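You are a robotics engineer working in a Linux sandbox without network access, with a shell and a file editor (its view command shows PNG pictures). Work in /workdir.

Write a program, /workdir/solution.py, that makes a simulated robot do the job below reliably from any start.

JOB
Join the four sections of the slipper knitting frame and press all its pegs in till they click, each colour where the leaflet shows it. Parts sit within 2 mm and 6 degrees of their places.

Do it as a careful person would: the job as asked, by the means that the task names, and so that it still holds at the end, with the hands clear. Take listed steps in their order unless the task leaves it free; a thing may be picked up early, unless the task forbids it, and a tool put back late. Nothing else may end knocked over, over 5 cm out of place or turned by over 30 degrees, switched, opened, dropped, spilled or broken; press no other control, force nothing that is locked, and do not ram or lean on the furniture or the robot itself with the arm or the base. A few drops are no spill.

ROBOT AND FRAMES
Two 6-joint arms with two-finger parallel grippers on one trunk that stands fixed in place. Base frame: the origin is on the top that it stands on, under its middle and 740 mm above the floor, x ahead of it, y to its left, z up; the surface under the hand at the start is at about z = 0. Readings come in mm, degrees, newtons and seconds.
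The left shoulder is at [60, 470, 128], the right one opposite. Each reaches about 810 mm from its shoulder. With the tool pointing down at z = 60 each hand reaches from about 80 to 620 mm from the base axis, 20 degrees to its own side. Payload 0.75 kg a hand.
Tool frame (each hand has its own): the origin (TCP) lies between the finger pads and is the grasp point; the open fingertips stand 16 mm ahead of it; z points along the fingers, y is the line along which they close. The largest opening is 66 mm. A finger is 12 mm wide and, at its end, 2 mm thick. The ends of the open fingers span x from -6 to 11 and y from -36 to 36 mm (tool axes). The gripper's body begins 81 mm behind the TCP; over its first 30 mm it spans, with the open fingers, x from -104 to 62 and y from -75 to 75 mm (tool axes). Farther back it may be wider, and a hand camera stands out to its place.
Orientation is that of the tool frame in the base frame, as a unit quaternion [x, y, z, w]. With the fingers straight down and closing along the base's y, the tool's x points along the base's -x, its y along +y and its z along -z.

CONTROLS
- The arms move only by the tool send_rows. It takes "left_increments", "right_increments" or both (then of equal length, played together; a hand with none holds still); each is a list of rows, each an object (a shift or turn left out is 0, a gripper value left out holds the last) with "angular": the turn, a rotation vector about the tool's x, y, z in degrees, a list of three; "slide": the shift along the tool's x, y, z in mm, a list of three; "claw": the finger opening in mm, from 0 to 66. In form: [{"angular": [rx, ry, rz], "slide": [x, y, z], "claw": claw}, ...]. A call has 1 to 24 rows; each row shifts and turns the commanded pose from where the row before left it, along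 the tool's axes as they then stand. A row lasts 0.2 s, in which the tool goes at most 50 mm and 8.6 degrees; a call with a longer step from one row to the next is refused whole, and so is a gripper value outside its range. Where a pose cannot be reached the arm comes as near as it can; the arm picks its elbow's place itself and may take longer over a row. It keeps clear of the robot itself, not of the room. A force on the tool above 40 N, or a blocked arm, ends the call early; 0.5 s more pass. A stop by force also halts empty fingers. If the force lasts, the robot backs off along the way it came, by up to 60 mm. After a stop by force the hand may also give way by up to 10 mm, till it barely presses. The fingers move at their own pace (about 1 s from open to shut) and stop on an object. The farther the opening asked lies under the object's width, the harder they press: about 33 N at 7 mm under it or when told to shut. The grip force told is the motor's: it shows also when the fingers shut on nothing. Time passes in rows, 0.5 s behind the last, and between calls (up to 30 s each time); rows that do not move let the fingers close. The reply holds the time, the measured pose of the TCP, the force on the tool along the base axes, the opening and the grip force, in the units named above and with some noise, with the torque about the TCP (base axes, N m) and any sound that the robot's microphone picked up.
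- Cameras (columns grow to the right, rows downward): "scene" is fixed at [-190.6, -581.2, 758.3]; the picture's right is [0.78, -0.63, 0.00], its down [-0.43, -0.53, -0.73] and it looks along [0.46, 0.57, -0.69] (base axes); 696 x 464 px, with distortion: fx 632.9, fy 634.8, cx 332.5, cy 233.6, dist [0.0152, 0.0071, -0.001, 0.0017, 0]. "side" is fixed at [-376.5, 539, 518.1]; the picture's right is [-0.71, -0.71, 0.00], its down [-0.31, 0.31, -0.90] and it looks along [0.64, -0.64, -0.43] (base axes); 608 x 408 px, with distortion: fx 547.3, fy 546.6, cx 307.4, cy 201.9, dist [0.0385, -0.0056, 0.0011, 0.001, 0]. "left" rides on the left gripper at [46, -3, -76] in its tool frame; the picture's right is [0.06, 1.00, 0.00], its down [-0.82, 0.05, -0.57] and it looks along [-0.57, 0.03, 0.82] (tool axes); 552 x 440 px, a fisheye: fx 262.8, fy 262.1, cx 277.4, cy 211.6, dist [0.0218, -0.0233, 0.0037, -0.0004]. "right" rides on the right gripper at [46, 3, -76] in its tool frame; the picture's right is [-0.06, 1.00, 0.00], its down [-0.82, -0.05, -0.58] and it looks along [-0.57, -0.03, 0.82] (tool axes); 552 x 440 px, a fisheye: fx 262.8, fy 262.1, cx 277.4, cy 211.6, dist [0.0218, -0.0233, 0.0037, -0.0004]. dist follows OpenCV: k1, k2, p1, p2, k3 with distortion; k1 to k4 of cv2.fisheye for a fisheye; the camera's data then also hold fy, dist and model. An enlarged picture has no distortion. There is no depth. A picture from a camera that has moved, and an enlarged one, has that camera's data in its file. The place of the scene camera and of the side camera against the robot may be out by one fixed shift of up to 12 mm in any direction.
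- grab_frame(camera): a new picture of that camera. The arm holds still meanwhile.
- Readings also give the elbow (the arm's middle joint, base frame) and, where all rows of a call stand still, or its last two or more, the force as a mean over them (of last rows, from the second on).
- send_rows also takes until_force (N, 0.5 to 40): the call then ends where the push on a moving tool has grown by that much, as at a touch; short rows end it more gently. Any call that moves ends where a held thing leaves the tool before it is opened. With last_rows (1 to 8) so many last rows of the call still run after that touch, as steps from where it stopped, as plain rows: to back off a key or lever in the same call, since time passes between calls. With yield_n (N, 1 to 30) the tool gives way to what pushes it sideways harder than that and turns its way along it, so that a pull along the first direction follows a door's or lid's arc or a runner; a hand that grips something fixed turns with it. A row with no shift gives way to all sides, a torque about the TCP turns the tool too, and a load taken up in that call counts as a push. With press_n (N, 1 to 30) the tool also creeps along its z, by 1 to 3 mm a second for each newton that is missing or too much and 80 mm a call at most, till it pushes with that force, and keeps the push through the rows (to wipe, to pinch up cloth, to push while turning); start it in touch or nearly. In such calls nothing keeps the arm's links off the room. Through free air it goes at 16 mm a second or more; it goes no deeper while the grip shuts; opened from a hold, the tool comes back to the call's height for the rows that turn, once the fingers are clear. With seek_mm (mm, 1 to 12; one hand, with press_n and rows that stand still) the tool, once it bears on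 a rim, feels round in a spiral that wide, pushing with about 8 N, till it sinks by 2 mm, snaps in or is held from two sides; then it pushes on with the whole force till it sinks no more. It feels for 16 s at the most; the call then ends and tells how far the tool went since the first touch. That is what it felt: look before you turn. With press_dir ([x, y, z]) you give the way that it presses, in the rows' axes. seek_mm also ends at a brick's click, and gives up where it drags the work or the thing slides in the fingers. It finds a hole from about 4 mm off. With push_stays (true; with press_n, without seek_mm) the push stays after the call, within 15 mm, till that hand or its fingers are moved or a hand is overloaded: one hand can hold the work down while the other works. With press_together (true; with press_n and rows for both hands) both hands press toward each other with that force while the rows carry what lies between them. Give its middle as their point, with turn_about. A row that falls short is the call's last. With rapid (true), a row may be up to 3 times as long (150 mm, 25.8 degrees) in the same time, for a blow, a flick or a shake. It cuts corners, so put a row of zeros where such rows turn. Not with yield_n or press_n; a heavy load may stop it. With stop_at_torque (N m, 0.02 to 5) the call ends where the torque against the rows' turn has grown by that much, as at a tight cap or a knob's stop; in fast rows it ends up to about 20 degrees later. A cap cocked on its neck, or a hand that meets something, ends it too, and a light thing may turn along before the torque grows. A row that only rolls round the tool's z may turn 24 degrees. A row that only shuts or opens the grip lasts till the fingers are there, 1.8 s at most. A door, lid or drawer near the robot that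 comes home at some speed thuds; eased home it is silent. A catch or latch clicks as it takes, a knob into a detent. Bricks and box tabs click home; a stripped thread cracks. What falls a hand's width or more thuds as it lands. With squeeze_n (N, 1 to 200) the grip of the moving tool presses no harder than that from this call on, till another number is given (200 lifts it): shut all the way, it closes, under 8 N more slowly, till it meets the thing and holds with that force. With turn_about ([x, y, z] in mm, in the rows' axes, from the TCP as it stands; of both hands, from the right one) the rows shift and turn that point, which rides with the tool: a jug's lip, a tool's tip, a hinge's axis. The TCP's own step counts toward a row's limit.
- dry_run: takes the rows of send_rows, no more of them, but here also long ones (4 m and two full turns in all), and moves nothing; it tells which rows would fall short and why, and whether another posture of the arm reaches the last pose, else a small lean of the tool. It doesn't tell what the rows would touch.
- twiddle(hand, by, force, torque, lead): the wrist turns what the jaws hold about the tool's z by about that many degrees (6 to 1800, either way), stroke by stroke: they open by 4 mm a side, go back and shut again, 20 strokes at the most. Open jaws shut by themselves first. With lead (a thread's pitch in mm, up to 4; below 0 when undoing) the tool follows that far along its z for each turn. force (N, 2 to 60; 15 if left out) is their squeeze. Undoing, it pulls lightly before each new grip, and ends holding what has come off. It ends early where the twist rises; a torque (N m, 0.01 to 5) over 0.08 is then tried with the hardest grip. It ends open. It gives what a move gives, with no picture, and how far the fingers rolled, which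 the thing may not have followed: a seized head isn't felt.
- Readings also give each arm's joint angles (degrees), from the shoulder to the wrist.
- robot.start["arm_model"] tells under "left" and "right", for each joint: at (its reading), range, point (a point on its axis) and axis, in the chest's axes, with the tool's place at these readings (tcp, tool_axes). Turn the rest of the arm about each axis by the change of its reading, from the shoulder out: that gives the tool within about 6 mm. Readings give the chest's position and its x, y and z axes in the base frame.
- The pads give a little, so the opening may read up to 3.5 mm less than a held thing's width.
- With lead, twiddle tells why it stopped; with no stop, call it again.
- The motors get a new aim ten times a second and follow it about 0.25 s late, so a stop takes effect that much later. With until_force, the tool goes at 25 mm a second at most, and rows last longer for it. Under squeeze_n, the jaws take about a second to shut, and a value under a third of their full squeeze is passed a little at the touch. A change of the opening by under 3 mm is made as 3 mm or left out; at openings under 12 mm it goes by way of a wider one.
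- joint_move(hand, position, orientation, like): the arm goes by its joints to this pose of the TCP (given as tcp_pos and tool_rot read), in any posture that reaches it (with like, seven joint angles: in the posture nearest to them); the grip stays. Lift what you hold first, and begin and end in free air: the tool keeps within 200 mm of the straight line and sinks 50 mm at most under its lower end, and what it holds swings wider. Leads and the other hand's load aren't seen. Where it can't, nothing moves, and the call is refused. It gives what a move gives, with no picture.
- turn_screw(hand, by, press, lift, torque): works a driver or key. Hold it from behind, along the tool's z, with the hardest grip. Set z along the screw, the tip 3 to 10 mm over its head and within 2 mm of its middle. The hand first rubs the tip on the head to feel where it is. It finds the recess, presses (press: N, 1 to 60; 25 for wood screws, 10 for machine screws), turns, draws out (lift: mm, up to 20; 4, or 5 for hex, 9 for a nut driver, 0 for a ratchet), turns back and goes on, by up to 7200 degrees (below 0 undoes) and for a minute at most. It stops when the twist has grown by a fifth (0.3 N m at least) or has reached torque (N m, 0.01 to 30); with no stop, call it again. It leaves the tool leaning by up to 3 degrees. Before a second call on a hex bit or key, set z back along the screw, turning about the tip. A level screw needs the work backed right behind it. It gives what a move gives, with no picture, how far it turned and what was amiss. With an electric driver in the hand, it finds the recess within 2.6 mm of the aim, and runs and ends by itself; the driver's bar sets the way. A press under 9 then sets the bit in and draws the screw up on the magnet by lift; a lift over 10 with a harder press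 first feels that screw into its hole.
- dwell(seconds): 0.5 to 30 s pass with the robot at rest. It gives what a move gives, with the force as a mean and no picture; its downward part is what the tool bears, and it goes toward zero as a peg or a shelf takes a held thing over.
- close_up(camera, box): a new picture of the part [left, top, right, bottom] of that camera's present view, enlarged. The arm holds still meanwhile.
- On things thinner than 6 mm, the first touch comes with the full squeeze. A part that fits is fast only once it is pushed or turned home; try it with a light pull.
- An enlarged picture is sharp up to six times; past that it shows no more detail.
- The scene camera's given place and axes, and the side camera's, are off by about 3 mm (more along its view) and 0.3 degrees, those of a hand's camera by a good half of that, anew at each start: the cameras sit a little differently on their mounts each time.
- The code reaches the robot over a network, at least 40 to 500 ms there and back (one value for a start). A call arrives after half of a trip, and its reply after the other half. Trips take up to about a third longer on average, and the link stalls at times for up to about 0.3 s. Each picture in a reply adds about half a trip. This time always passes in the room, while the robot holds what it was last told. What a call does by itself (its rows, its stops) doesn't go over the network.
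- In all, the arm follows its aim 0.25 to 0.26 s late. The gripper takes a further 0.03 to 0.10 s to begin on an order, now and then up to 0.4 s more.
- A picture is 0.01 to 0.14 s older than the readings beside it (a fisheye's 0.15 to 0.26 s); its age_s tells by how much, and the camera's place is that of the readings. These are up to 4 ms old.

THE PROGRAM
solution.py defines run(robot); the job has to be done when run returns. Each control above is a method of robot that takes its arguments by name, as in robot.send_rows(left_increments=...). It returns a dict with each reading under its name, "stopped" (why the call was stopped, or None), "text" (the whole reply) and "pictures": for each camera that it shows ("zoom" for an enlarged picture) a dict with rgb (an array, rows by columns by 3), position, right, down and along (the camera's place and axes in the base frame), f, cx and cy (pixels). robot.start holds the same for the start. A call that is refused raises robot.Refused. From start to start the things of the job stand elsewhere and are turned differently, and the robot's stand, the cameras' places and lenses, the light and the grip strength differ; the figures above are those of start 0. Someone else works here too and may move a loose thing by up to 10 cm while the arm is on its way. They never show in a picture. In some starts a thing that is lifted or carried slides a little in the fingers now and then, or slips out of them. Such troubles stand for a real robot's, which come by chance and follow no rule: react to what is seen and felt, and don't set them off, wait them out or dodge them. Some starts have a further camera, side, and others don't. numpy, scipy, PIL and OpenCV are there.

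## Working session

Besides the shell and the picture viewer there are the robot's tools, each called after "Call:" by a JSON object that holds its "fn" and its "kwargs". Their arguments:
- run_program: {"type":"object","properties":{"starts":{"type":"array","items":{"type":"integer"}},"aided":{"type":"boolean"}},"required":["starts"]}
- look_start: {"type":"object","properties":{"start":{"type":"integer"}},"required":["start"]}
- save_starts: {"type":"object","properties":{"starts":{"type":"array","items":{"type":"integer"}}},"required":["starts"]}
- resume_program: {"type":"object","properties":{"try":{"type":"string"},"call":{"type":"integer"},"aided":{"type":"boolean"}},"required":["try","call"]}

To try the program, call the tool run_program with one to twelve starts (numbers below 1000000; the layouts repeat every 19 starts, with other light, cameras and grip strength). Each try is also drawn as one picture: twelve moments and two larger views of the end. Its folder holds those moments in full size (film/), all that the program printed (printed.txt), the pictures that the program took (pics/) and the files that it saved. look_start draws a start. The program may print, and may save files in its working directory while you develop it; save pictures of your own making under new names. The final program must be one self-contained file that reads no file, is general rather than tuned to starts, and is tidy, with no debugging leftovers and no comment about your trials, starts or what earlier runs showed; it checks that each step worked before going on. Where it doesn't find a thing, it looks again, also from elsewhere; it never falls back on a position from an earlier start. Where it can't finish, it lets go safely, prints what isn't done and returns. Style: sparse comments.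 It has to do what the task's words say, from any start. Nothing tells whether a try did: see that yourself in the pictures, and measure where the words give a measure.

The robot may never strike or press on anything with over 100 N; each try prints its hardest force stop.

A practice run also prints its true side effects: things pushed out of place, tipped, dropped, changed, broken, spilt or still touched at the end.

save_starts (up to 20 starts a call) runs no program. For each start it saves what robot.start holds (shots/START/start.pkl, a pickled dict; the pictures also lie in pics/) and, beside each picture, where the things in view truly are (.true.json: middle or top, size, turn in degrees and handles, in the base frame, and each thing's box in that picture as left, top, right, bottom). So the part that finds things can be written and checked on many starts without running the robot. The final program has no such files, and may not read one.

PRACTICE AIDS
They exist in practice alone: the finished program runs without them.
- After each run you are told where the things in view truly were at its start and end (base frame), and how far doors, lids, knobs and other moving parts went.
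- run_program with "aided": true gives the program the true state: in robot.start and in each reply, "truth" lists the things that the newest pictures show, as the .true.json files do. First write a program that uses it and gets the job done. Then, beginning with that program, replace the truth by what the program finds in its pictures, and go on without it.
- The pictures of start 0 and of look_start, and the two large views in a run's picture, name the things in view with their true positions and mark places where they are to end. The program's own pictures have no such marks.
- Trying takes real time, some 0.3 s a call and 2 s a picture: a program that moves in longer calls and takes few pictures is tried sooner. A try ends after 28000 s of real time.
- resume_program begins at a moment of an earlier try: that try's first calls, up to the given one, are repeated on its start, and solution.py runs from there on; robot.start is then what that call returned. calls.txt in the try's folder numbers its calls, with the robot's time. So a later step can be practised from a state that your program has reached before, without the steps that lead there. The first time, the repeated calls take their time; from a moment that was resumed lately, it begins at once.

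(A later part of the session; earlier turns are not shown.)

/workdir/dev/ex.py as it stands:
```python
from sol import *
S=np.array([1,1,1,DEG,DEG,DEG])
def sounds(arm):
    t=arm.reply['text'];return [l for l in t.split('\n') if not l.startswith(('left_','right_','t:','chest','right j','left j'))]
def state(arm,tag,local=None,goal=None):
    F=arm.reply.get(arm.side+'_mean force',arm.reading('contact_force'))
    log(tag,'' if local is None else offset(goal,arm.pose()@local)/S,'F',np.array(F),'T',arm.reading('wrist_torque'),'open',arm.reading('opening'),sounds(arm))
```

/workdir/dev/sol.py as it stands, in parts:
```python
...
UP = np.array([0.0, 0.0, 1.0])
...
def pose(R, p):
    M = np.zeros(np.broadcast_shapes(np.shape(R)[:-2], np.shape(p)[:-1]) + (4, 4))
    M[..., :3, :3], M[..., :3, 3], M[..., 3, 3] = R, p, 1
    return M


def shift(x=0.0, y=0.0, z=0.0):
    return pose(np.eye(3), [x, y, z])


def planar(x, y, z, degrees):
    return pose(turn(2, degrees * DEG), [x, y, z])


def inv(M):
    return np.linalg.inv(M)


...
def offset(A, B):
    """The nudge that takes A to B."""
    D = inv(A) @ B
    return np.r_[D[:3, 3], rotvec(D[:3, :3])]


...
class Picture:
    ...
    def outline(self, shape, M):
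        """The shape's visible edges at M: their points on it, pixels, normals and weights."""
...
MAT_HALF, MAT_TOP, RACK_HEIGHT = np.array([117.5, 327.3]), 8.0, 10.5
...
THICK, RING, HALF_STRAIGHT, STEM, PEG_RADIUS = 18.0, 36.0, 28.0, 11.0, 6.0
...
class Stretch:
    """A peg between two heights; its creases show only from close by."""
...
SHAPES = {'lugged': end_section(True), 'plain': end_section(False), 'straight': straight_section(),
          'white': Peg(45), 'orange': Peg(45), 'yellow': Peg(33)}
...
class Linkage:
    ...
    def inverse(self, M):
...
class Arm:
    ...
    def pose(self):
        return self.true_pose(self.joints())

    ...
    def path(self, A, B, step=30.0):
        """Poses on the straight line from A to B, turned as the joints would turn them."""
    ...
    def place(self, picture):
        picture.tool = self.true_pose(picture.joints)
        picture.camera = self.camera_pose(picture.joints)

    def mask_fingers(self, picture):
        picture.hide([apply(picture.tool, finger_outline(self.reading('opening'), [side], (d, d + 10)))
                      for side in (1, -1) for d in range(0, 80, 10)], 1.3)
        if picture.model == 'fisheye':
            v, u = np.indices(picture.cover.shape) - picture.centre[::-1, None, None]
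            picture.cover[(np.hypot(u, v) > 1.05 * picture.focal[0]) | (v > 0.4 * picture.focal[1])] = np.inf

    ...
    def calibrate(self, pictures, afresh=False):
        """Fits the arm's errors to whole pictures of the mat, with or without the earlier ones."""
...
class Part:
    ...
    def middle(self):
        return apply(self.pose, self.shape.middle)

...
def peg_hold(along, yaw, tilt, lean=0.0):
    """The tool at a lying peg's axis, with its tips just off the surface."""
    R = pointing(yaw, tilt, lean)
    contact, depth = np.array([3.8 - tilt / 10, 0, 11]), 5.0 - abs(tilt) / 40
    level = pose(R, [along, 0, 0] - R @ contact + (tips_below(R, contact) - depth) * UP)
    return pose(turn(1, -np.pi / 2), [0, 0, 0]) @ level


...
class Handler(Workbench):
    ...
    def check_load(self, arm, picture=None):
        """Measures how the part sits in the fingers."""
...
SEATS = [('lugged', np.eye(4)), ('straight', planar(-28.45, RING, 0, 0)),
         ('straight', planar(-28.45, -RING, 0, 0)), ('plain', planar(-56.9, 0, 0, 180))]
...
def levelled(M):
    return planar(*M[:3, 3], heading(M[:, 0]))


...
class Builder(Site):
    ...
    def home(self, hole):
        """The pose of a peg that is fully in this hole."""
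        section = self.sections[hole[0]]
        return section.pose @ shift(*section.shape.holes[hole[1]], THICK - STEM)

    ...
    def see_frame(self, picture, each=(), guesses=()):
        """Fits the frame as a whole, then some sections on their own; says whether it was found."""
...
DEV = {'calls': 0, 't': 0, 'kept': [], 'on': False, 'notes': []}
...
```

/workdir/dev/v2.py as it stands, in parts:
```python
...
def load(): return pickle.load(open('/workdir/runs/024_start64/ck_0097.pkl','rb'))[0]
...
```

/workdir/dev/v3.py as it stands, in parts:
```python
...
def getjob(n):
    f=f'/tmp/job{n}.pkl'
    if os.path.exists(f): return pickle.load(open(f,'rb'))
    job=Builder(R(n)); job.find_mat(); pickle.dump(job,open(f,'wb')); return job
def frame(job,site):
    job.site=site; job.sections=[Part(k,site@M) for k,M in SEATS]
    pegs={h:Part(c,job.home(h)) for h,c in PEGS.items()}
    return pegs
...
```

View /workdir/v/b.png

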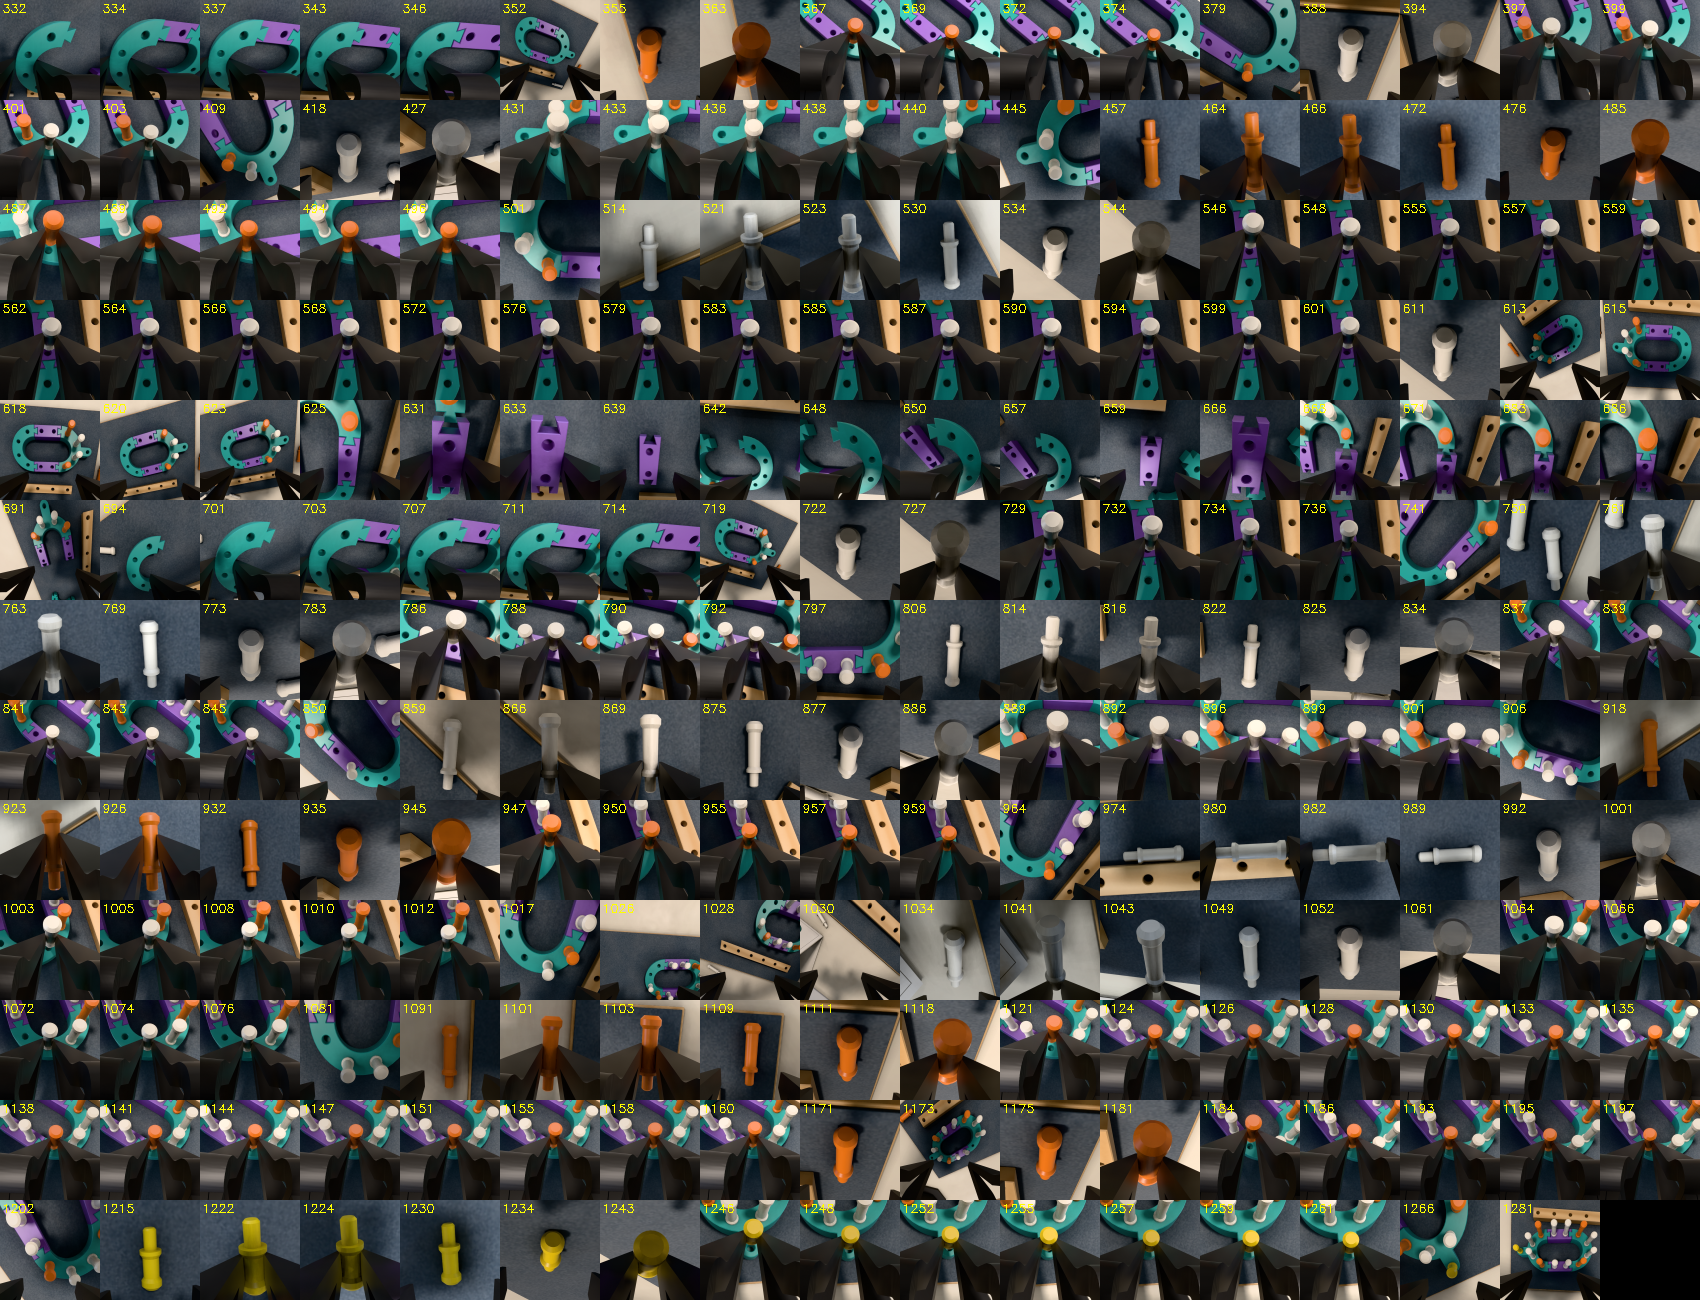

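View /workdir/v/a.png

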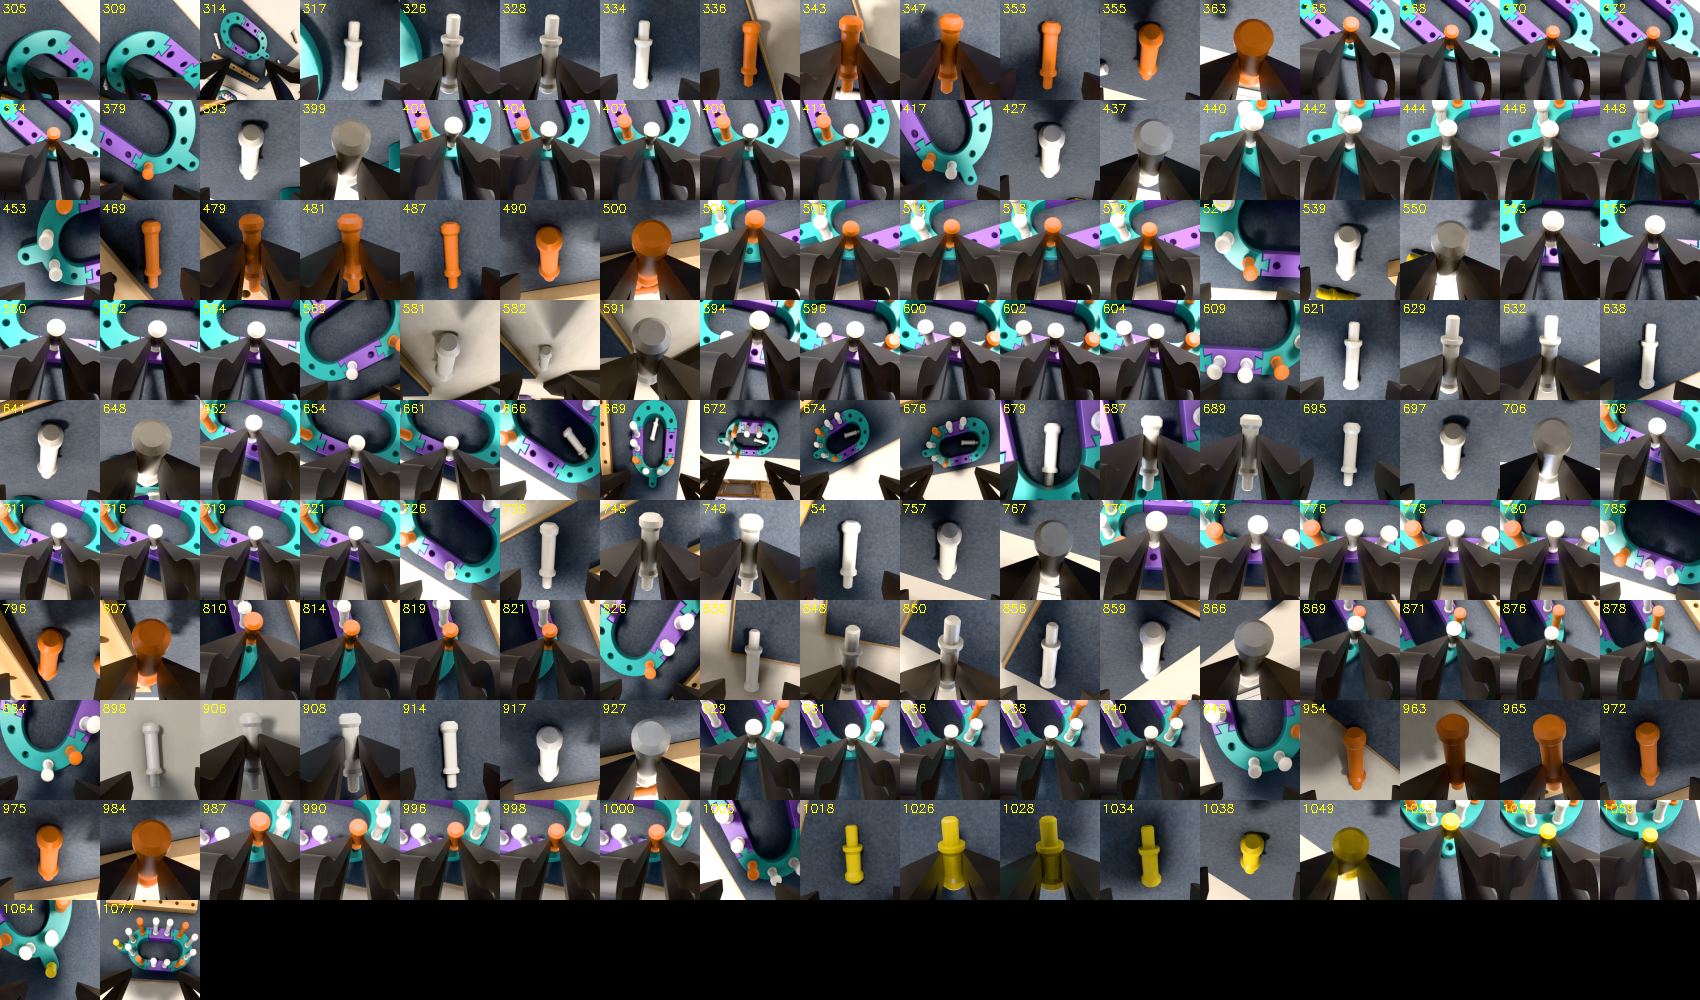

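```bash
cd /workdir && python - <<'E'
import cv2,numpy as np
def g(r,n): 
    im=cv2.resize(cv2.imread(f'/workdir/runs/{r}/pics/{n:03d}_zoom.png'),(440,440),interpolation=cv2.INTER_AREA); cv2.putText(im,str(n),(5,25),0,0.8,(0,255,255),2); return im
a=[g('027_start75',n) for n in (652,654,661,666)]; b=[g('027_start70',n) for n in (548,555,601,729)]; c=[g('027_start70',n) for n in (613,615,618,625)]
cv2.imwrite('v/a.png',np.vstack([np.hstack(a),np.hstack(b),np.hstack(c)]))
E
ls runs/027_start70/pics | head -12; cat runs/027_start70/pics/613_zoom.json; sed -n 100,249p src/a_geo.py
```

```text
000_left.json
000_left.png
000_right.json
000_right.png
000_scene.json
000_scene.png
000_side.json
000_side.png
004_left.json
004_left.png
007_left.json
007_left.png
{"position": [246.3, 216.1, 216.2], "right": [-0.4258, -0.9045, 0.0251], "down": [-0.814, 0.3949, 0.4261], "along": [-0.3952, 0.1611, -0.9044], "f": 310.9, "cx": 298.7, "cy": 408.6, "age_s": 0.203}def jacobian(function, x, step):
    value = function(x)
    columns = [(function(x + step * e) - value) / step for e in np.eye(len(x))]
    return value, np.stack(columns, -1)


# ---------------------------------------------------------------- pictures

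@lru_cache(2)
def filtered(picture):
    """A picture without its grain: as it is, and split into brightness and colour."""
    smooth = cv2.GaussianBlur(picture.rgb.astype(np.float32), (0, 0), 0.9)
    grey = smooth.mean(2, keepdims=True)
    return smooth, np.concatenate([grey, 1.5 * (smooth - grey)], 2)


class Picture:
    def __init__(self, data):
        self.data, self.rgb = data, data['rgb']
        self.model = data.get('model')
        self.focal = np.array([data['f'], data.get('fy', data['f'])])
        self.centre = np.array([data['cx'], data['cy']])
        u, _, v = np.linalg.svd(np.array([data['right'], data['down'], data['along']], float).T)
        self.told = pose(u @ v, data['position'])
        self.camera = self.told
        self.size = np.array(self.rgb.shape[1::-1])
        self.cover = np.full(self.rgb.shape[:2], -np.inf, np.float32)

    @property
    def smooth(self):
        return filtered(self)[0]

    @property
    def channels(self):
        return filtered(self)[1]

    def pixels(self, X):
        """Pixels of points given in the camera's frame."""
        xy, z = X[..., :2], X[..., 2:]
        if self.model == 'fisheye':
            r = np.linalg.norm(xy, axis=-1, keepdims=True) + 1e-12
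            t = np.minimum(np.arctan2(r, z), 1.6)
            xy = xy / r * t * np.polyval(np.r_[self.data['dist'][::-1], 1], t * t)
        else:
            xy = xy / np.maximum(z, 1e-3)
        if self.model == 'radial':
            k1, k2, p1, p2, k3 = self.data['dist']
            a, b = np.clip(xy[..., :1], -2, 2), np.clip(xy[..., 1:], -2, 2)
            r2 = a * a + b * b
            xy = xy * np.polyval([k3, k2, k1, 1], r2) + np.concatenate(
                [2 * p1 * a * b + p2 * (r2 + 2 * a * a), p1 * (r2 + 2 * b * b) + 2 * p2 * a * b], -1)
        return xy * self.focal + self.centre

    def project(self, points):
        return self.pixels(apply(inv(self.camera), points))

    def shows(self, uv, z):
        """Whether points of height z at these pixels are in view and not hidden."""
        cell = np.clip(uv, 0, self.size - 1).astype(int)
        return ((uv > 3) & (uv < self.size - 4)).all(-1) & (z > self.cover[cell[..., 1], cell[..., 0]])

    def sees(self, points):
        return self.shows(self.project(points), points[..., 2])

    def hide(self, solids, margin):
        """Leaves out what lies behind and below these convex clouds of points."""
        cover, pad = np.full_like(self.cover, -np.inf), np.array(grid(*[(-margin, margin)] * 3)).T
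        for solid in sorted(solids, key=lambda solid: solid[:, 2].max()):
            X = apply(inv(self.camera), (solid[:, None] + pad).reshape(-1, 3))
            if X[:, 2].max() > 5:
                hull = cv2.convexHull(np.clip(self.pixels(X), -9e3, 9e3).astype(np.int32))
                cv2.fillConvexPoly(cover, hull, float(solid[:, 2].max()))
        self.cover = np.maximum(self.cover, cover)

    def behind(self, parts):
        """The same picture without what the racks and these parts hide."""
        picture = copy(self)
        picture.hide(MAT.rack_tops + [piece for part in parts for piece in part.pieces()], 0.8)
        return picture

    def sample(self, image, uv):
        uv = np.clip(uv, -1e4, 1e4).astype(np.float32)
        return cv2.remap(image, uv[..., 0], uv[..., 1], cv2.INTER_LINEAR,
                         borderMode=cv2.BORDER_REPLICATE)

    def edges(self, uv, normals, reach):
        """Distance along each normal to the best edge within reach, and that edge's strength."""
        steps = np.arange(-reach - 1, reach + 1.01)
        line = uv[:, None] + steps[:, None] * normals[:, None]
        along = normals[:, None, ::-1] * [-1, 1]
        profile = sum(self.sample(self.channels, line + k * along) for k in (-1.2, 0, 1.2)) / 3
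        g = np.linalg.norm(np.diff(profile, axis=1), axis=2)
        g /= 2 * np.sqrt(profile[..., 0].mean(1, keepdims=True) + 4)
        at = steps[1:-2] + 0.5
        peak = (g[:, 1:-1] >= g[:, :-2]) & (g[:, 1:-1] > g[:, 2:])
        score = peak * np.sqrt(g[:, 1:-1]) * np.exp(-(at / reach) ** 2)
        k, i = score.argmax(1), np.arange(len(uv))
        a, b, c = g[i, k], g[i, k + 1], g[i, k + 2]
        fine = np.clip(0.5 * (a - c) / np.minimum(a - 2 * b + c, -1e-6), -0.5, 0.5)
        return at[k] + fine, np.where(score.max(1) > 0, b, 0)

    def outline(self, shape, M):
        """The shape's visible edges at M: their points on it, pixels, normals and weights."""
        local = inv(self.camera) @ M
        points, tangents, weights = shape.contour(inv(local)[:3, 3])
        uv = self.pixels(apply(local, points))
        along = unit(self.pixels(apply(local, points + 0.05 * tangents)) - uv)
        ok = (weights > 0) & self.shows(uv, apply(M, points)[:, 2])
        return points[ok], uv[ok], along[ok, ::-1] * [-1, 1], weights[ok]

    def snap(self, shape, M, pivot, play=7.5, swing=10):
        """The pose near M, slid and turned about the pivot on the table, that lies best on edges."""
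        points, uv, normals, weights = (column[::2] for column in self.outline(shape, M))
        if len(uv) < 10:
            return M
        x, y, yaw = grid(*[np.linspace(-play, play, 11)] * 2, np.linspace(-swing, swing, 9))
        poses = pose(turn(2, yaw * DEG), np.c_[x, y, 0 * x] + pivot) @ shift(*-pivot) @ M
        uv = self.pixels(apply_all(inv(self.camera) @ poses, points))
        across = normals * self.focal / np.linalg.norm(pivot - self.camera[:3, 3])
        a, b = (self.sample(self.channels, uv + k * across) for k in (1, -1))
        step = np.linalg.norm(a - b, axis=2) / np.sqrt(a[..., 0] + b[..., 0] + 8)
        return poses[((step / (step + 1.5)) @ weights).argmax()]

    def fit(self, shape, M, spread, reaches=(12, 8, 6, 4, 3, 2, 2), about=None):
        """Moves the shape till its edges lie on the picture's.

        spread is how far each nudge of the first guess may be off. Gives the pose, the share
        of the edges that were found, and the information that they hold about a nudge.
        """
        about = M if about is None else about
        prior = np.diag(1 / np.array(spread, float) ** 2)
        view = inv(self.camera)
        for reach in reaches:
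            points, uv, normals, weights = self.outline(shape, M)
            if len(uv) < 20:
                return M, 0.0, np.zeros((6, 6))
            distance, strength = self.edges(uv, normals, reach)
            found = uv + distance[:, None] * normals
            trust = np.clip((strength - 0.05) / 0.15, 0, 1)
            scale = 0.3 * reach
            for _ in range(3):
                miss, J = jacobian(
                    lambda x: ((self.pixels(apply(view @ nudge(M, x), points)) - found)
                               * normals).sum(1), np.zeros(6), 1e-4)
                w = weights * trust / (1 + (miss / scale) ** 2) ** 2 / max(1, scale) ** 2
                information = J.T @ (J * w[:, None])
                M = nudge(M, -np.linalg.solve(information + prior,
                                              J.T @ (w * miss) + prior @ offset(about, M)))
        share = np.average((np.abs(miss) < 1) * trust, weights=weights)
        return M, share, information
```

View /workdir/v/a.png

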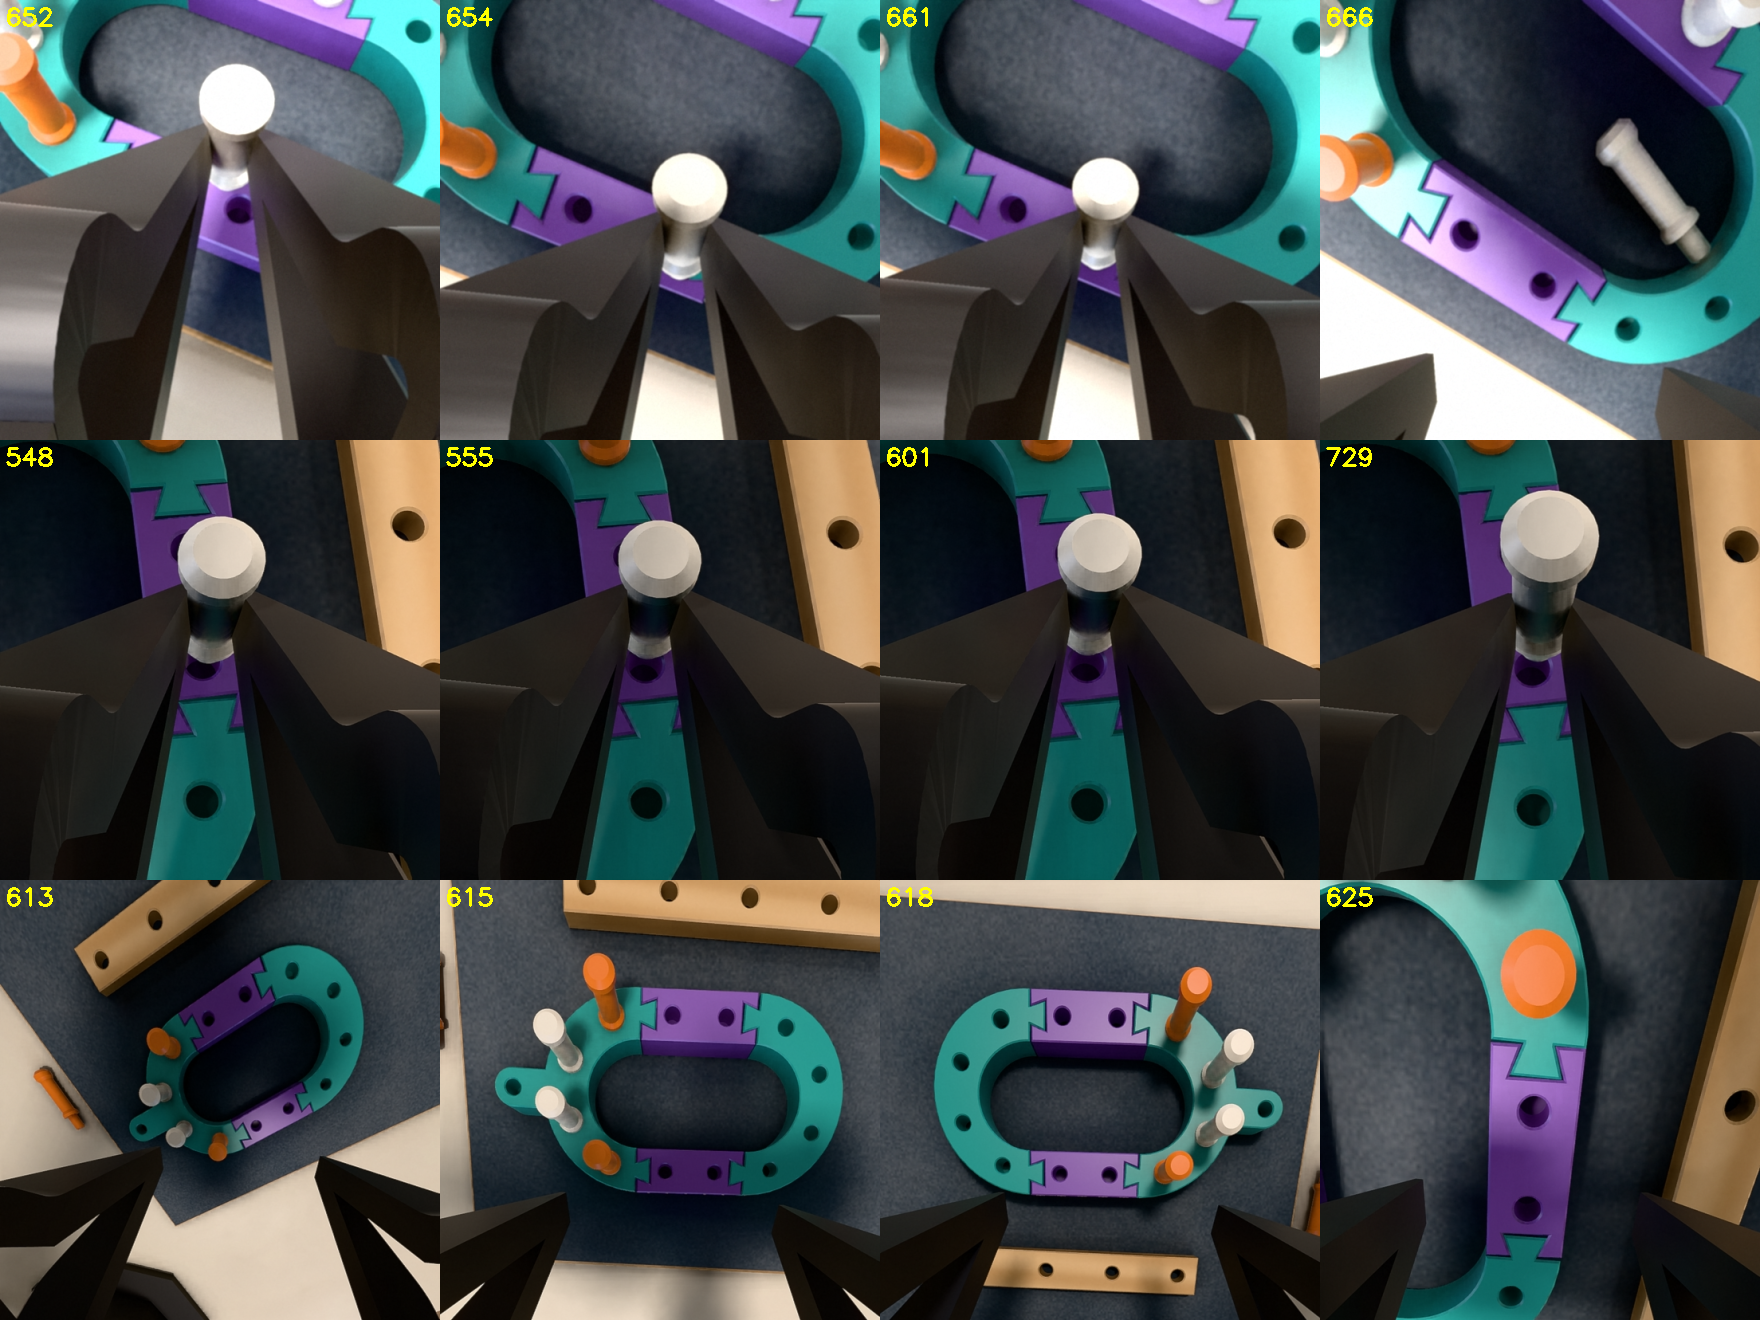

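Call:
{"fn": "save_starts", "kwargs": {"starts": [70,75,71]}}

```text
shots/70: start.pkl, pics/000_scene.true.json, pics/000_right.true.json, pics/000_left.true.json, pics/000_side.true.json
shots/75: start.pkl, pics/000_scene.true.json, pics/000_right.true.json, pics/000_left.true.json, pics/000_side.true.json
shots/71: start.pkl, pics/000_scene.true.json, pics/000_right.true.json, pics/000_left.true.json, pics/000_side.true.json
```

```bash
cd /workdir && sed -n 110,235p src/b_shapes.py; grep -n "def fit_held" -A22 src/e_see.py;  grep -n "def narrowing" -A8 src/e_see.py; grep -n "def colour_share" -A14 src/e_see.py; cat dev/vw.py | head -40
```

```text
    def radius(self, z):
        return np.interp(z, self.profile[1:-1, 1], self.profile[1:-1, 0], left=-9, right=-9)

    def hides(self, points, eye):
        Q = points[:, None] + unit(eye - points)[:, None] * np.arange(0.8, 45, 0.8)[:, None]
        return (np.hypot(Q[..., 0], Q[..., 1]) < self.radius(Q[..., 2]) - 0.12).any(1)

    def screens(self, points, eye):
        """Whether the lines of sight to these points pass close by the peg."""
        run = (eye - points)[:, :2] * (self.length - points[:, 2:]) / (eye[2] - points[:, 2:])
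        k = np.clip(-(points[:, :2] * run).sum(1) / ((run ** 2).sum(1) + 1e-9), 0, 1)
        return np.linalg.norm(points[:, :2] + k[:, None] * run, axis=1) < PEG_RADIUS + 0.8

    def contour(self, eye, creases=False):
        away, azimuth = np.hypot(eye[0], eye[1]) + 1e-9, np.arctan2(eye[1], eye[0])
        points, tangents, seen = [], [], []
        for (r, z), (dr, dz), (nr, nz) in zip(self.profile[1:], self.sides[1:-1], self.normals[1:]):
            graze = (r * nr - nz * (eye[2] - z)) / (nr * away + 1e-12)
            if abs(graze) < 1:
                count = int(np.hypot(dr, dz) / 0.8) + 1
                k = (np.arange(count) + 0.5) / count
                for side in (1, -1):
                    a = azimuth + side * np.arccos(graze)
                    u = np.array([np.cos(a), np.sin(a)])
                    points.append(at_height((r + k * dr)[:, None] * u, z + k * dz))
                    tangents.append(np.tile(-side * unit(np.r_[dr * u, dz]), (count, 1)))
                    seen.append(np.ones(count, bool))
        ring, round_ring = circles([(0, 0)], 1, 0, 36)
        for j, (r, z) in enumerate(self.profile[1:-1]):
            (dr0, dz0), (dr1, dz1) = self.sides[j:j + 2]
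            if dr0 * dz1 > dz0 * dr1:
                below, above = (nr * (ring @ eye - r) + nz * (eye[2] - z) > 0
                                for nr, nz in self.normals[j:j + 2])
                points.append(r * ring + z * UP)
                tangents.append(round_ring * np.where(below, 1, -1)[:, None])
                seen.append(below | above if creases else below != above)
        seen = np.concatenate(seen)
        points, tangents = np.vstack(points)[seen], np.vstack(tangents)[seen]
        return points, tangents, 1.0 * ~self.hides(points, eye)


class Stretch:
    """A peg between two heights; its creases show only from close by."""

    def __init__(self, peg, low=STEM, high=np.inf, creases=False):
        self.peg, self.low, self.high, self.creases = peg, low, high, creases

    def contour(self, eye):
        points, tangents, weights = self.peg.contour(eye, self.creases)
        keep = (points[:, 2] > self.low) & (points[:, 2] < self.high)
        return points[keep], tangents[keep], weights[keep]


class Joined:
    """Some of the parts of a frame, with the edges left out that the others touch or hide."""

    def __init__(self, members, frame, M):
        self.places = {part: inv(M) @ part.pose for part in frame}
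        self.members = members

    def contour(self, eye):
        found = []
        for part in self.members:
            M, shape = self.places[part], Stretch(part.shape, high=24) if part.is_peg else part.shape
            points, tangents, weights = shape.contour(apply(inv(M), eye))
            found.append((apply(M, points), tangents @ M[:3, :3].T, weights, np.full(len(points), part)))
        points, tangents, weights, owners = (np.concatenate(column) for column in zip(*found))
        beside = points + 2.5 * np.cross(tangents, UP)
        of_section = np.array([not part.is_peg for part in owners])
        for other, M in self.places.items():
            local, view = apply(inv(M), points), apply(inv(M), eye)
            if other.is_peg:
                hidden = other.shape.screens(local, view)
            else:
                hidden = of_section & (other.shape.hides(local, view)
                                       | other.shape.covers(apply(inv(M), beside)[:, :2]))
            weights = weights * (~hidden | (owners == other))
        return points, tangents, weights


class Mat:
    """The felt's border and the wooden racks on it."""

    def __init__(self):
        self.border = along_polygon(box(*MAT_HALF), 6.5)
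        racks = [along_polygon(box(a, b) + (x, y), 5.6) for x, y, a, b, _ in RACKS]
        self.racks = [np.vstack(column) for column in zip(*racks)]
        self.holes = [(x, y + 38 * (k - (n - 1) / 2)) for x, y, _, _, n in RACKS for k in range(n)]
        self.rack_tops = [at_height(box(a, b / n) + (x, y + b / n * (2 * k + 1 - n)), MAT_TOP + RACK_HEIGHT)
                          for x, y, a, b, n in RACKS for k in range(n)]

    def contour(self, eye):
        rim, tangents, normals = self.racks
        facing = ((eye[:2] - rim) * normals).sum(1) > 0
        holes, round_holes = circles(self.holes, 3.3, MAT_TOP + RACK_HEIGHT, 8)
        points = [at_height(self.border[0], MAT_TOP),
                  at_height(rim, MAT_TOP + RACK_HEIGHT * ~facing), holes]
        tangents = [at_height(self.border[1], 0), at_height(tangents, 0), round_holes]
        weights = np.r_[np.ones(len(points[0])), np.where(facing, 0.4, 1), np.ones(len(holes))]
        return np.vstack(points), np.vstack(tangents), weights

    def search(self, picture, guesses, margin):
        """Of many poses of the mat, the one with dark felt inside and light things around it."""
        rim, normals = (np.vstack([self.border[k], self.racks[k] * (1 - k)])[::2] for k in (0, 2))
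        sides = [at_height(rim + k * margin * normals, MAT_TOP) for k in (1, -1)]
        grey = cv2.GaussianBlur(picture.channels[..., 0], (0, 0), 1.5)
        local = inv(picture.camera) @ guesses
        uv = [picture.pixels(apply_all(local, side)) for side in sides]
        step = picture.sample(grey, uv[0]) - picture.sample(grey, uv[1])
        score = (np.clip(step, -50, 50) * picture.shows(uv[0], 0) * picture.shows(uv[1], 0)).sum(1)
        return guesses[score.argmax()]


MAT = Mat()
SHAPES = {'lugged': end_section(True), 'plain': end_section(False), 'straight': straight_section(),
          'white': Peg(45), 'orange': Peg(45), 'yellow': Peg(33)}
KIT = {'lugged': 1, 'plain': 1, 'straight': 2, 'white': 8, 'orange': 4, 'yellow': 1}


def locate_mat(picture):
    """How well a fixed camera sees the mat, and the mat's pose in the robot's base frame."""
    x, y, yaw = grid(np.arange(170, 430, 8), np.arange(-200, 201, 8), np.arange(-12, 13, 3))
    M = MAT.search(picture, pose(turn(2, yaw * DEG), np.c_[x, y, 0 * x]), 8)
    M, share, _ = picture.fit(MAT, M, (10, 10, 0.1, 1e-3, 1e-3, 0.05), (8, 6, 4, 3, 2))
    return share, M
202:def fit_held(picture, kind, guess, play):
203-    """A part in the fingers. Of a peg seen end on, the creases on its head tell best how it leans."""
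204-    shape = SHAPES[kind]
205-    if not isinstance(shape, Peg):
206-        return fit_part(picture, kind, [guess], play)
207-    end_on = unit(picture.camera[:3, 3] - guess[:3, 3]) @ guess[:3, 2] > 0.7
208-    M = guess
209-    for low, play in [(shape.length - 6, 1.5 * play), (-1, 0.4)] if end_on else [(-1, play)]:
210-        M, share, _ = picture.fit(Stretch(shape, low, creases=True), M, (5, 5, 5, 0.2, 0.2, 0.01),
211-                                  narrowing(picture, M[:3, 3], play))
212-    return Part(kind, upright_peg(M) if M[2, 2] < 0.7 else M, share)
213-
214-
215-def follow_part(picture, kind, M, play=3.0):
216-    """Refits a part that should still be at about M."""
217-    part = fit_part(picture, kind, [M], play)
218-    if part.share < 0.8:
219-        moves = [picture.snap(part.shape, M, apply(M, part.shape.middle))]
220-        moves += [shift(x, y) @ M for x, y in arc(play, 0, 300, 6)]
221-        part = max(part, fit_part(picture, kind, moves, play), key=lambda p: p.share)
222-    part.share *= colour_share(picture, kind, part.pose) > 0.5
223-    mark(picture, kind, part.pose, part.share)
224-    return part
179:def narrowing(picture, point, play):
180-    """Edge search ranges in pixels, from play mm at this point down to the finest."""
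181-    distance = np.linalg.norm(point - picture.camera[:3, 3])
182-    return np.round(np.geomspace(max(play * picture.focal[0] / distance, 4), 2, 7))
183-
184-
185-def fit_part(picture, kind, guesses, play=3.0):
186-    """The part near the best of these poses; play is how far they may be off, in mm."""
187-    shape = SHAPES[kind]
55:def colour_share(picture, kind, M):
56-    """How much of the part's visible surface at M has the right colour."""
57-    shape = SHAPES[kind]
58-    if isinstance(shape, Peg):
59-        x, y, z = grid((-2, 0, 2), (-2, 0, 2), np.arange(STEM + 1, shape.length - 2, 2))
60-        points = np.c_[x, y, z]
61-    else:
62-        points = at_height(shape.rim - 2 * shape.normals, THICK)
63-    points = apply(M, points)
64-    uv = picture.project(points)[picture.sees(points)]
65-    if len(uv) < 5:
66-        return 0.0
67-    return colour_masks(picture.sample(picture.smooth, uv[None]))[colour_of(kind)].mean()
68-
69-
from dv import *
# usage: vw.py rundir call [call...]  (a-b ranges)
d=sys.argv[1];D=devlog(d);sel=[]
for a in sys.argv[2:]:
    lo,hi=(a.split('-')*2)[:2];sel+=[k for k in D['kept'] if int(lo)<=k['call']<=int(hi)]
n=len(sel);cols=min(n,3 if n<=6 else 4 if n<=12 else 6);size={1:800,2:640,3:500,4:400,6:280}[cols]
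mont([marked(getpic(d,k)) for k in sel],'a.png',cols,size,[f"{k['call']} "+' '.join(f'{m[2]:.2f}' for m in k['marks']) for k in sel])
```

```bash
cd /workdir && cat > dev/rp.py <<'E'
"""offline replay of a non-dev run's pictures"""
from v3 import *
import glob,json,sol
num=lambda f:int(os.path.basename(f).split('_')[0])
def data(f):
    d=json.load(open(f[:-4]+'.json')); d['rgb']=cv2.imread(f)[...,::-1].copy(); return d
def pic(arm,f,opening):
    p=Picture(data(f)); p.joints=arm.links.inverse(p.told@inv(arm.mount)); arm.place(p)
    arm.reply={**arm.reply,arm.side+'_opening':opening}; arm.mask_fingers(p); p.marks=[]; return p
def calibrated(run,st,side):
    f=f'/tmp/cal{run}_{st}_{side}.pkl'
    if os.path.exists(f): return pickle.load(open(f,'rb'))
    job=getjob(st); arm=job.main=job.arms[side=='right']; wholes=[]
    for g in sorted(glob.glob(f'/workdir/runs/{run:03d}_start{st}/pics/*_{side}.png'),key=num)[1:]:
        wholes.append(pic(arm,g,66)); arm.calibrate(wholes[-1:])
    arm.calibrate(wholes,afresh=True); pickle.dump(job,open(f,'wb')); return job
def draw(p,parts,size=600,extra=()):
    s=size/p.size[0]; im=cv2.resize(p.rgb[...,::-1].copy(),None,fx=s,fy=s)
    for part in parts:
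        sh=Stretch(part.shape,-1,creases=True) if part.is_peg else part.shape
        for u in p.outline(sh,part.pose)[1]: cv2.circle(im,tuple(int(v) for v in (u+.5)*s),1,(0,0,255) if part.is_peg else (0,255,255),-1)
    return im
def sheet(ims,cols=3):
    while len(ims)%cols: ims.append(ims[0]*0)
    cv2.imwrite('/workdir/v/a.png',np.vstack([np.hstack(ims[k:k+cols]) for k in range(0,len(ims),cols)]))
def setup(job,run,st,n,lugged,holes):
    arm=job.main; site=arm.first_base@planar(*lugged[:2],0,lugged[2])@shift(x=-SHAPES['lugged'].middle[0]); site[2,3]=MAT_TOP
    pegs=frame(job,levelled(site)); job.pegs={h:pegs[h] for h in holes}
    for p in job.sections+list(job.pegs.values()): p.fitted=p.clicked=True
    job.parts=job.sections+list(job.pegs.values())
    p=pic(arm,f'/workdir/runs/{run:03d}_start{st}/pics/{n:03d}_zoom.png',66)
    for k in range(2): print(job.see_frame(p,job.sections))
    return p
E
cat > dev/v6.py <<'E'
from rp import *
import io
DEV['out']=io.StringIO(); job=calibrated(27,70,'left'); DEV['out']=None; arm=job.main
p=setup(job,27,70,615,(251,266,95),[(0,0),(0,1),(0,2),(0,3)]); ims=[draw(p,job.sections)]
hole=max([(1,1),(2,1)],key=lambda h:job.home(h)[0,3]); print(hole)
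part=job.load=Part('white',np.eye(4)); part.held=inv(peg_hold(26.8,180,-45))
for n in (544,546,548,555,557,559,562,564,566,568,572,576,579,583,585,587,590,594,599,601):
    p=pic(arm,f'/workdir/runs/027_start70/pics/{n:03d}_zoom.png',8.8); print('PIC',n)
    job.check_load(arm,p)
    if n>544:
        job.see_frame(p,[job.sections[hole[0]]]); print('   tip-hole',part.pose[:3,3]-job.home(hole)[:3,3]-STEM*UP, offset(job.sections[0].pose@SEATS[hole[0]][1],job.sections[hole[0]].pose)/S)
    if n in(546,548,555,579,601): ims.append(draw(p,job.sections+[part]))
sheet(ims)
E
cd dev; python v6.py
```

```text
[0 0]   frame 0.7 [-15.82   8.89  -0.58  -0.04   0.3   -3.68]
[0 0]      lugged 0.86 [-0.16  0.6   0.01  0.   -0.03 -0.65]
[0 0]      straight 0.9 [ 0.07  0.22  0.   -0.    0.    1.17]
[0 0]      straight 0.96 [-0.25  0.34 -0.01 -0.01  0.    0.99]
[0 0]      plain 1.0 [-0.    0.08 -0.02 -0.02 -0.   -0.26]
True
[0 0]   frame 0.92 [-0.02  0.05  0.13  0.05 -0.19  0.07]
[0 0]      lugged 0.86 [-0.    0.03  0.    0.01 -0.02 -0.02]
[0 0]      straight 0.9 [ 0.11  0.   -0.   -0.    0.   -0.01]
[0 0]      straight 0.96 [ 0.03  0.   -0.   -0.01  0.    0.07]
[0 0]      plain 1.0 [ 0.02  0.02 -0.01 -0.01 -0.01 -0.09]
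True
(2, 1)
PIC 544
[0 0]   in hand white 0.87 [ 1.09 -0.61 -0.5   0.3   0.48 -0.43]
PIC 546
[0 0]   in hand white 0.81 [-0.12  0.03  0.25 -0.01 -0.06 -0.01]
[0 0]   frame 0.75 [-1.56 -1.73 -0.34  0.   -0.06 -0.39]
[0 0]      straight 0.91 [-0.13 -0.1  -0.    0.   -0.    0.16]
   tip-hole [-0.43  0.81 15.64] [ 0.25 -0.71  0.01 -0.03  0.04  1.89]
PIC 548
[0 0]   in hand white 0.8 [-0.02 -0.01  0.08  0.    0.04  0.  ]
[0 0]   frame 0.85 [ 0.66  1.17  0.94  0.08 -0.14  0.22]
[0 0]      straight 0.84 [-0.08 -0.02 -0.    0.    0.   -0.08]
   tip-hole [1.13 1.41 4.24] [ 0.17 -0.73  0.   -0.03  0.04  1.81]
PIC 555
[0 0]   in hand white 0.82 [-0.03  0.01  0.02  0.02  0.05  0.02]
[0 0]   frame 0.89 [ 0.26  0.28 -0.47 -0.05 -0.04  0.03]
[0 0]      straight 0.92 [ 0.03 -0.05 -0.    0.    0.   -0.02]
   tip-hole [0.81 4.12 0.53] [ 0.2  -0.78  0.   -0.03  0.05  1.79]
PIC 557
[0 0]   in hand white 0.83 [-0.    0.01 -0.   -0.02  0.02 -0.02]
[0 0]   frame 0.89 [-0.14  0.04 -0.05 -0.02 -0.02 -0.  ]
[0 0]      straight 0.92 [ 0.   -0.01 -0.    0.    0.   -0.06]
   tip-hole [0.8  4.13 0.46] [ 0.2  -0.8  -0.   -0.03  0.05  1.74]
PIC 559
[0 0]   in hand white 0.84 [-0.    0.   -0.    0.08 -0.02  0.08]
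[0 0]   frame 0.9 [ 0.04  0.03 -0.06 -0.01  0.02 -0.01]
[0 0]      straight 0.92 [ 0.01 -0.02 -0.    0.    0.    0.01]
   tip-hole [0.8  4.16 0.4 ] [ 0.21 -0.81 -0.   -0.03  0.05  1.74]
PIC 562
[0 0]   in hand white 0.83 [ 0.01 -0.01 -0.03  0.04  0.03  0.04]
[0 0]   frame 0.89 [ 0.18 -0.22  0.   -0.02 -0.02  0.06]
[0 0]      straight 0.95 [ 0.   -0.   -0.    0.    0.    0.04]
   tip-hole [0.82 2.79 4.62] [ 0.21 -0.81 -0.   -0.03  0.05  1.78]
PIC 564
[0 0]   in hand white 0.85 [-0.01  0.01  0.   -0.05  0.02 -0.05]
[0 0]   frame 0.9 [ 0.15 -0.19  0.07  0.04  0.01 -0.07]
[0 0]      straight 0.95 [-0.01  0.   -0.    0.    0.   -0.01]
   tip-hole [0.34 4.15 0.43] [ 0.21 -0.81 -0.01 -0.03  0.05  1.77]
PIC 566
[0 0]   in hand white 0.83 [-0.02  0.    0.03 -0.    0.   -0.  ]
[0 0]   frame 0.89 [-0.12 -0.   -0.13 -0.02 -0.01  0.05]
[0 0]      straight 0.95 [-0.   -0.03 -0.    0.    0.    0.05]
   tip-hole [0.3  4.1  0.47] [ 0.21 -0.84 -0.01 -0.03  0.05  1.82]
PIC 568
[0 0]   in hand white 0.83 [ 0.   -0.   -0.    0.02  0.    0.02]
[0 0]   frame 0.89 [ 0.01  0.01 -0.08 -0.   -0.01 -0.01]
[0 0]      straight 0.95 [-0.01 -0.02 -0.    0.    0.    0.01]
   tip-hole [0.31 4.1  0.46] [ 0.2  -0.86 -0.01 -0.03  0.05  1.83]
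PIC 572
[0 0]   in hand white 0.81 [-0.   -0.01  0.01  0.01 -0.01  0.01]
[0 0]   frame 0.89 [-0.19 -0.06 -0.27 -0.01  0.05 -0.02]
[0 0]      straight 0.95 [-0.    0.02 -0.    0.    0.   -0.04]
   tip-hole [1.14 2.62 5.99] [ 0.2  -0.84 -0.01 -0.03  0.05  1.79]
PIC 576
[0 0]   in hand white 0.82 [-0.01  0.   -0.03  0.01  0.06  0.01]
[0 0]   frame 0.9 [ 0.51  0.19  0.34 -0.01 -0.01  0.02]
[0 0]      straight 0.96 [ 0.01  0.   -0.    0.    0.   -0.01]
   tip-hole [0.74 3.06 0.5 ] [ 0.21 -0.84 -0.02 -0.03  0.05  1.79]
PIC 579
[0 0]   in hand white 0.83 [ 0.01 -0.   -0.01 -0.    0.01 -0.  ]
[0 0]   frame 0.89 [-0.25 -0.02 -0.07  0.   -0.01  0.03]
[0 0]      straight 0.95 [ 0.01  0.   -0.    0.    0.    0.02]
   tip-hole [0.76 4.05 3.46] [ 0.22 -0.84 -0.02 -0.03  0.06  1.81]
PIC 583
[0 0]   in hand white 0.84 [-0.01  0.    0.02 -0.04  0.04 -0.04]
[0 0]   frame 0.89 [ 0.36 -0.04 -0.01  0.03 -0.02 -0.01]
[0 0]      straight 0.96 [-0.04 -0.01 -0.    0.    0.    0.03]
   tip-hole [0.4  3.16 0.58] [ 0.19 -0.84 -0.02 -0.03  0.06  1.83]
PIC 585
[0 0]   in hand white 0.85 [-0.02 -0.    0.04  0.02  0.03  0.02]
[0 0]   frame 0.9 [-0.4  -0.1   0.07  0.01  0.07  0.05]
[0 0]      straight 0.99 [-0.01 -0.01 -0.    0.    0.   -0.01]
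   tip-hole [0.41 3.22 0.59] [ 0.18 -0.85 -0.03 -0.03  0.06  1.82]
PIC 587
[0 0]   in hand white 0.83 [-0.01  0.03 -0.01  0.07 -0.02  0.07]
[0 0]   frame 0.88 [ 0.12  0.04 -0.16  0.02  0.03  0.02]
[0 0]      straight 0.96 [-0.   -0.01 -0.    0.    0.   -0.03]
   tip-hole [0.38 3.23 0.6 ] [ 0.18 -0.86 -0.03 -0.03  0.06  1.79]
PIC 590
[0 0]   in hand white 0.81 [ 0.   -0.02  0.01  0.07  0.07  0.07]
[0 0]   frame 0.9 [ 0.16 -0.03  0.25 -0.07 -0.02  0.  ]
[0 0]      straight 0.96 [ 0.06  0.03 -0.    0.    0.   -0.07]
   tip-hole [1.23 1.82 4.25] [ 0.24 -0.83 -0.03 -0.03  0.06  1.72]
PIC 594
[0 0]   in hand white 0.86 [-0.02  0.    0.02 -0.05  0.03 -0.05]
[0 0]   frame 0.91 [-0.26  0.15 -0.14  0.03 -0.    0.02]
[0 0]      straight 0.95 [ 0.04  0.   -0.    0.    0.   -0.01]
   tip-hole [1.12 4.44 0.51] [ 0.28 -0.83 -0.03 -0.03  0.06  1.7 ]
PIC 599
[0 0]   in hand white 0.84 [-0.01 -0.01 -0.   -0.02 -0.02 -0.02]
[0 0]   frame 0.89 [ 0.11 -0.14  0.05 -0.04 -0.01  0.02]
[0 0]      straight 0.95 [ 0.03  0.01 -0.    0.    0.   -0.02]
   tip-hole [0.99 3.63 3.52] [ 0.31 -0.82 -0.04 -0.03  0.06  1.68]
PIC 601
[0 0]   in hand white 0.86 [-0.01  0.01 -0.04 -0.01  0.07 -0.01]
[0 0]   frame 0.9 [-0.07  0.53  0.22  0.04  0.01  0.07]
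[0 0]      straight 0.95 [ 0.03  0.   -0.    0.    0.   -0.04]
   tip-hole [0.57 4.85 0.36] [ 0.33 -0.81 -0.04 -0.03  0.07  1.64]
```

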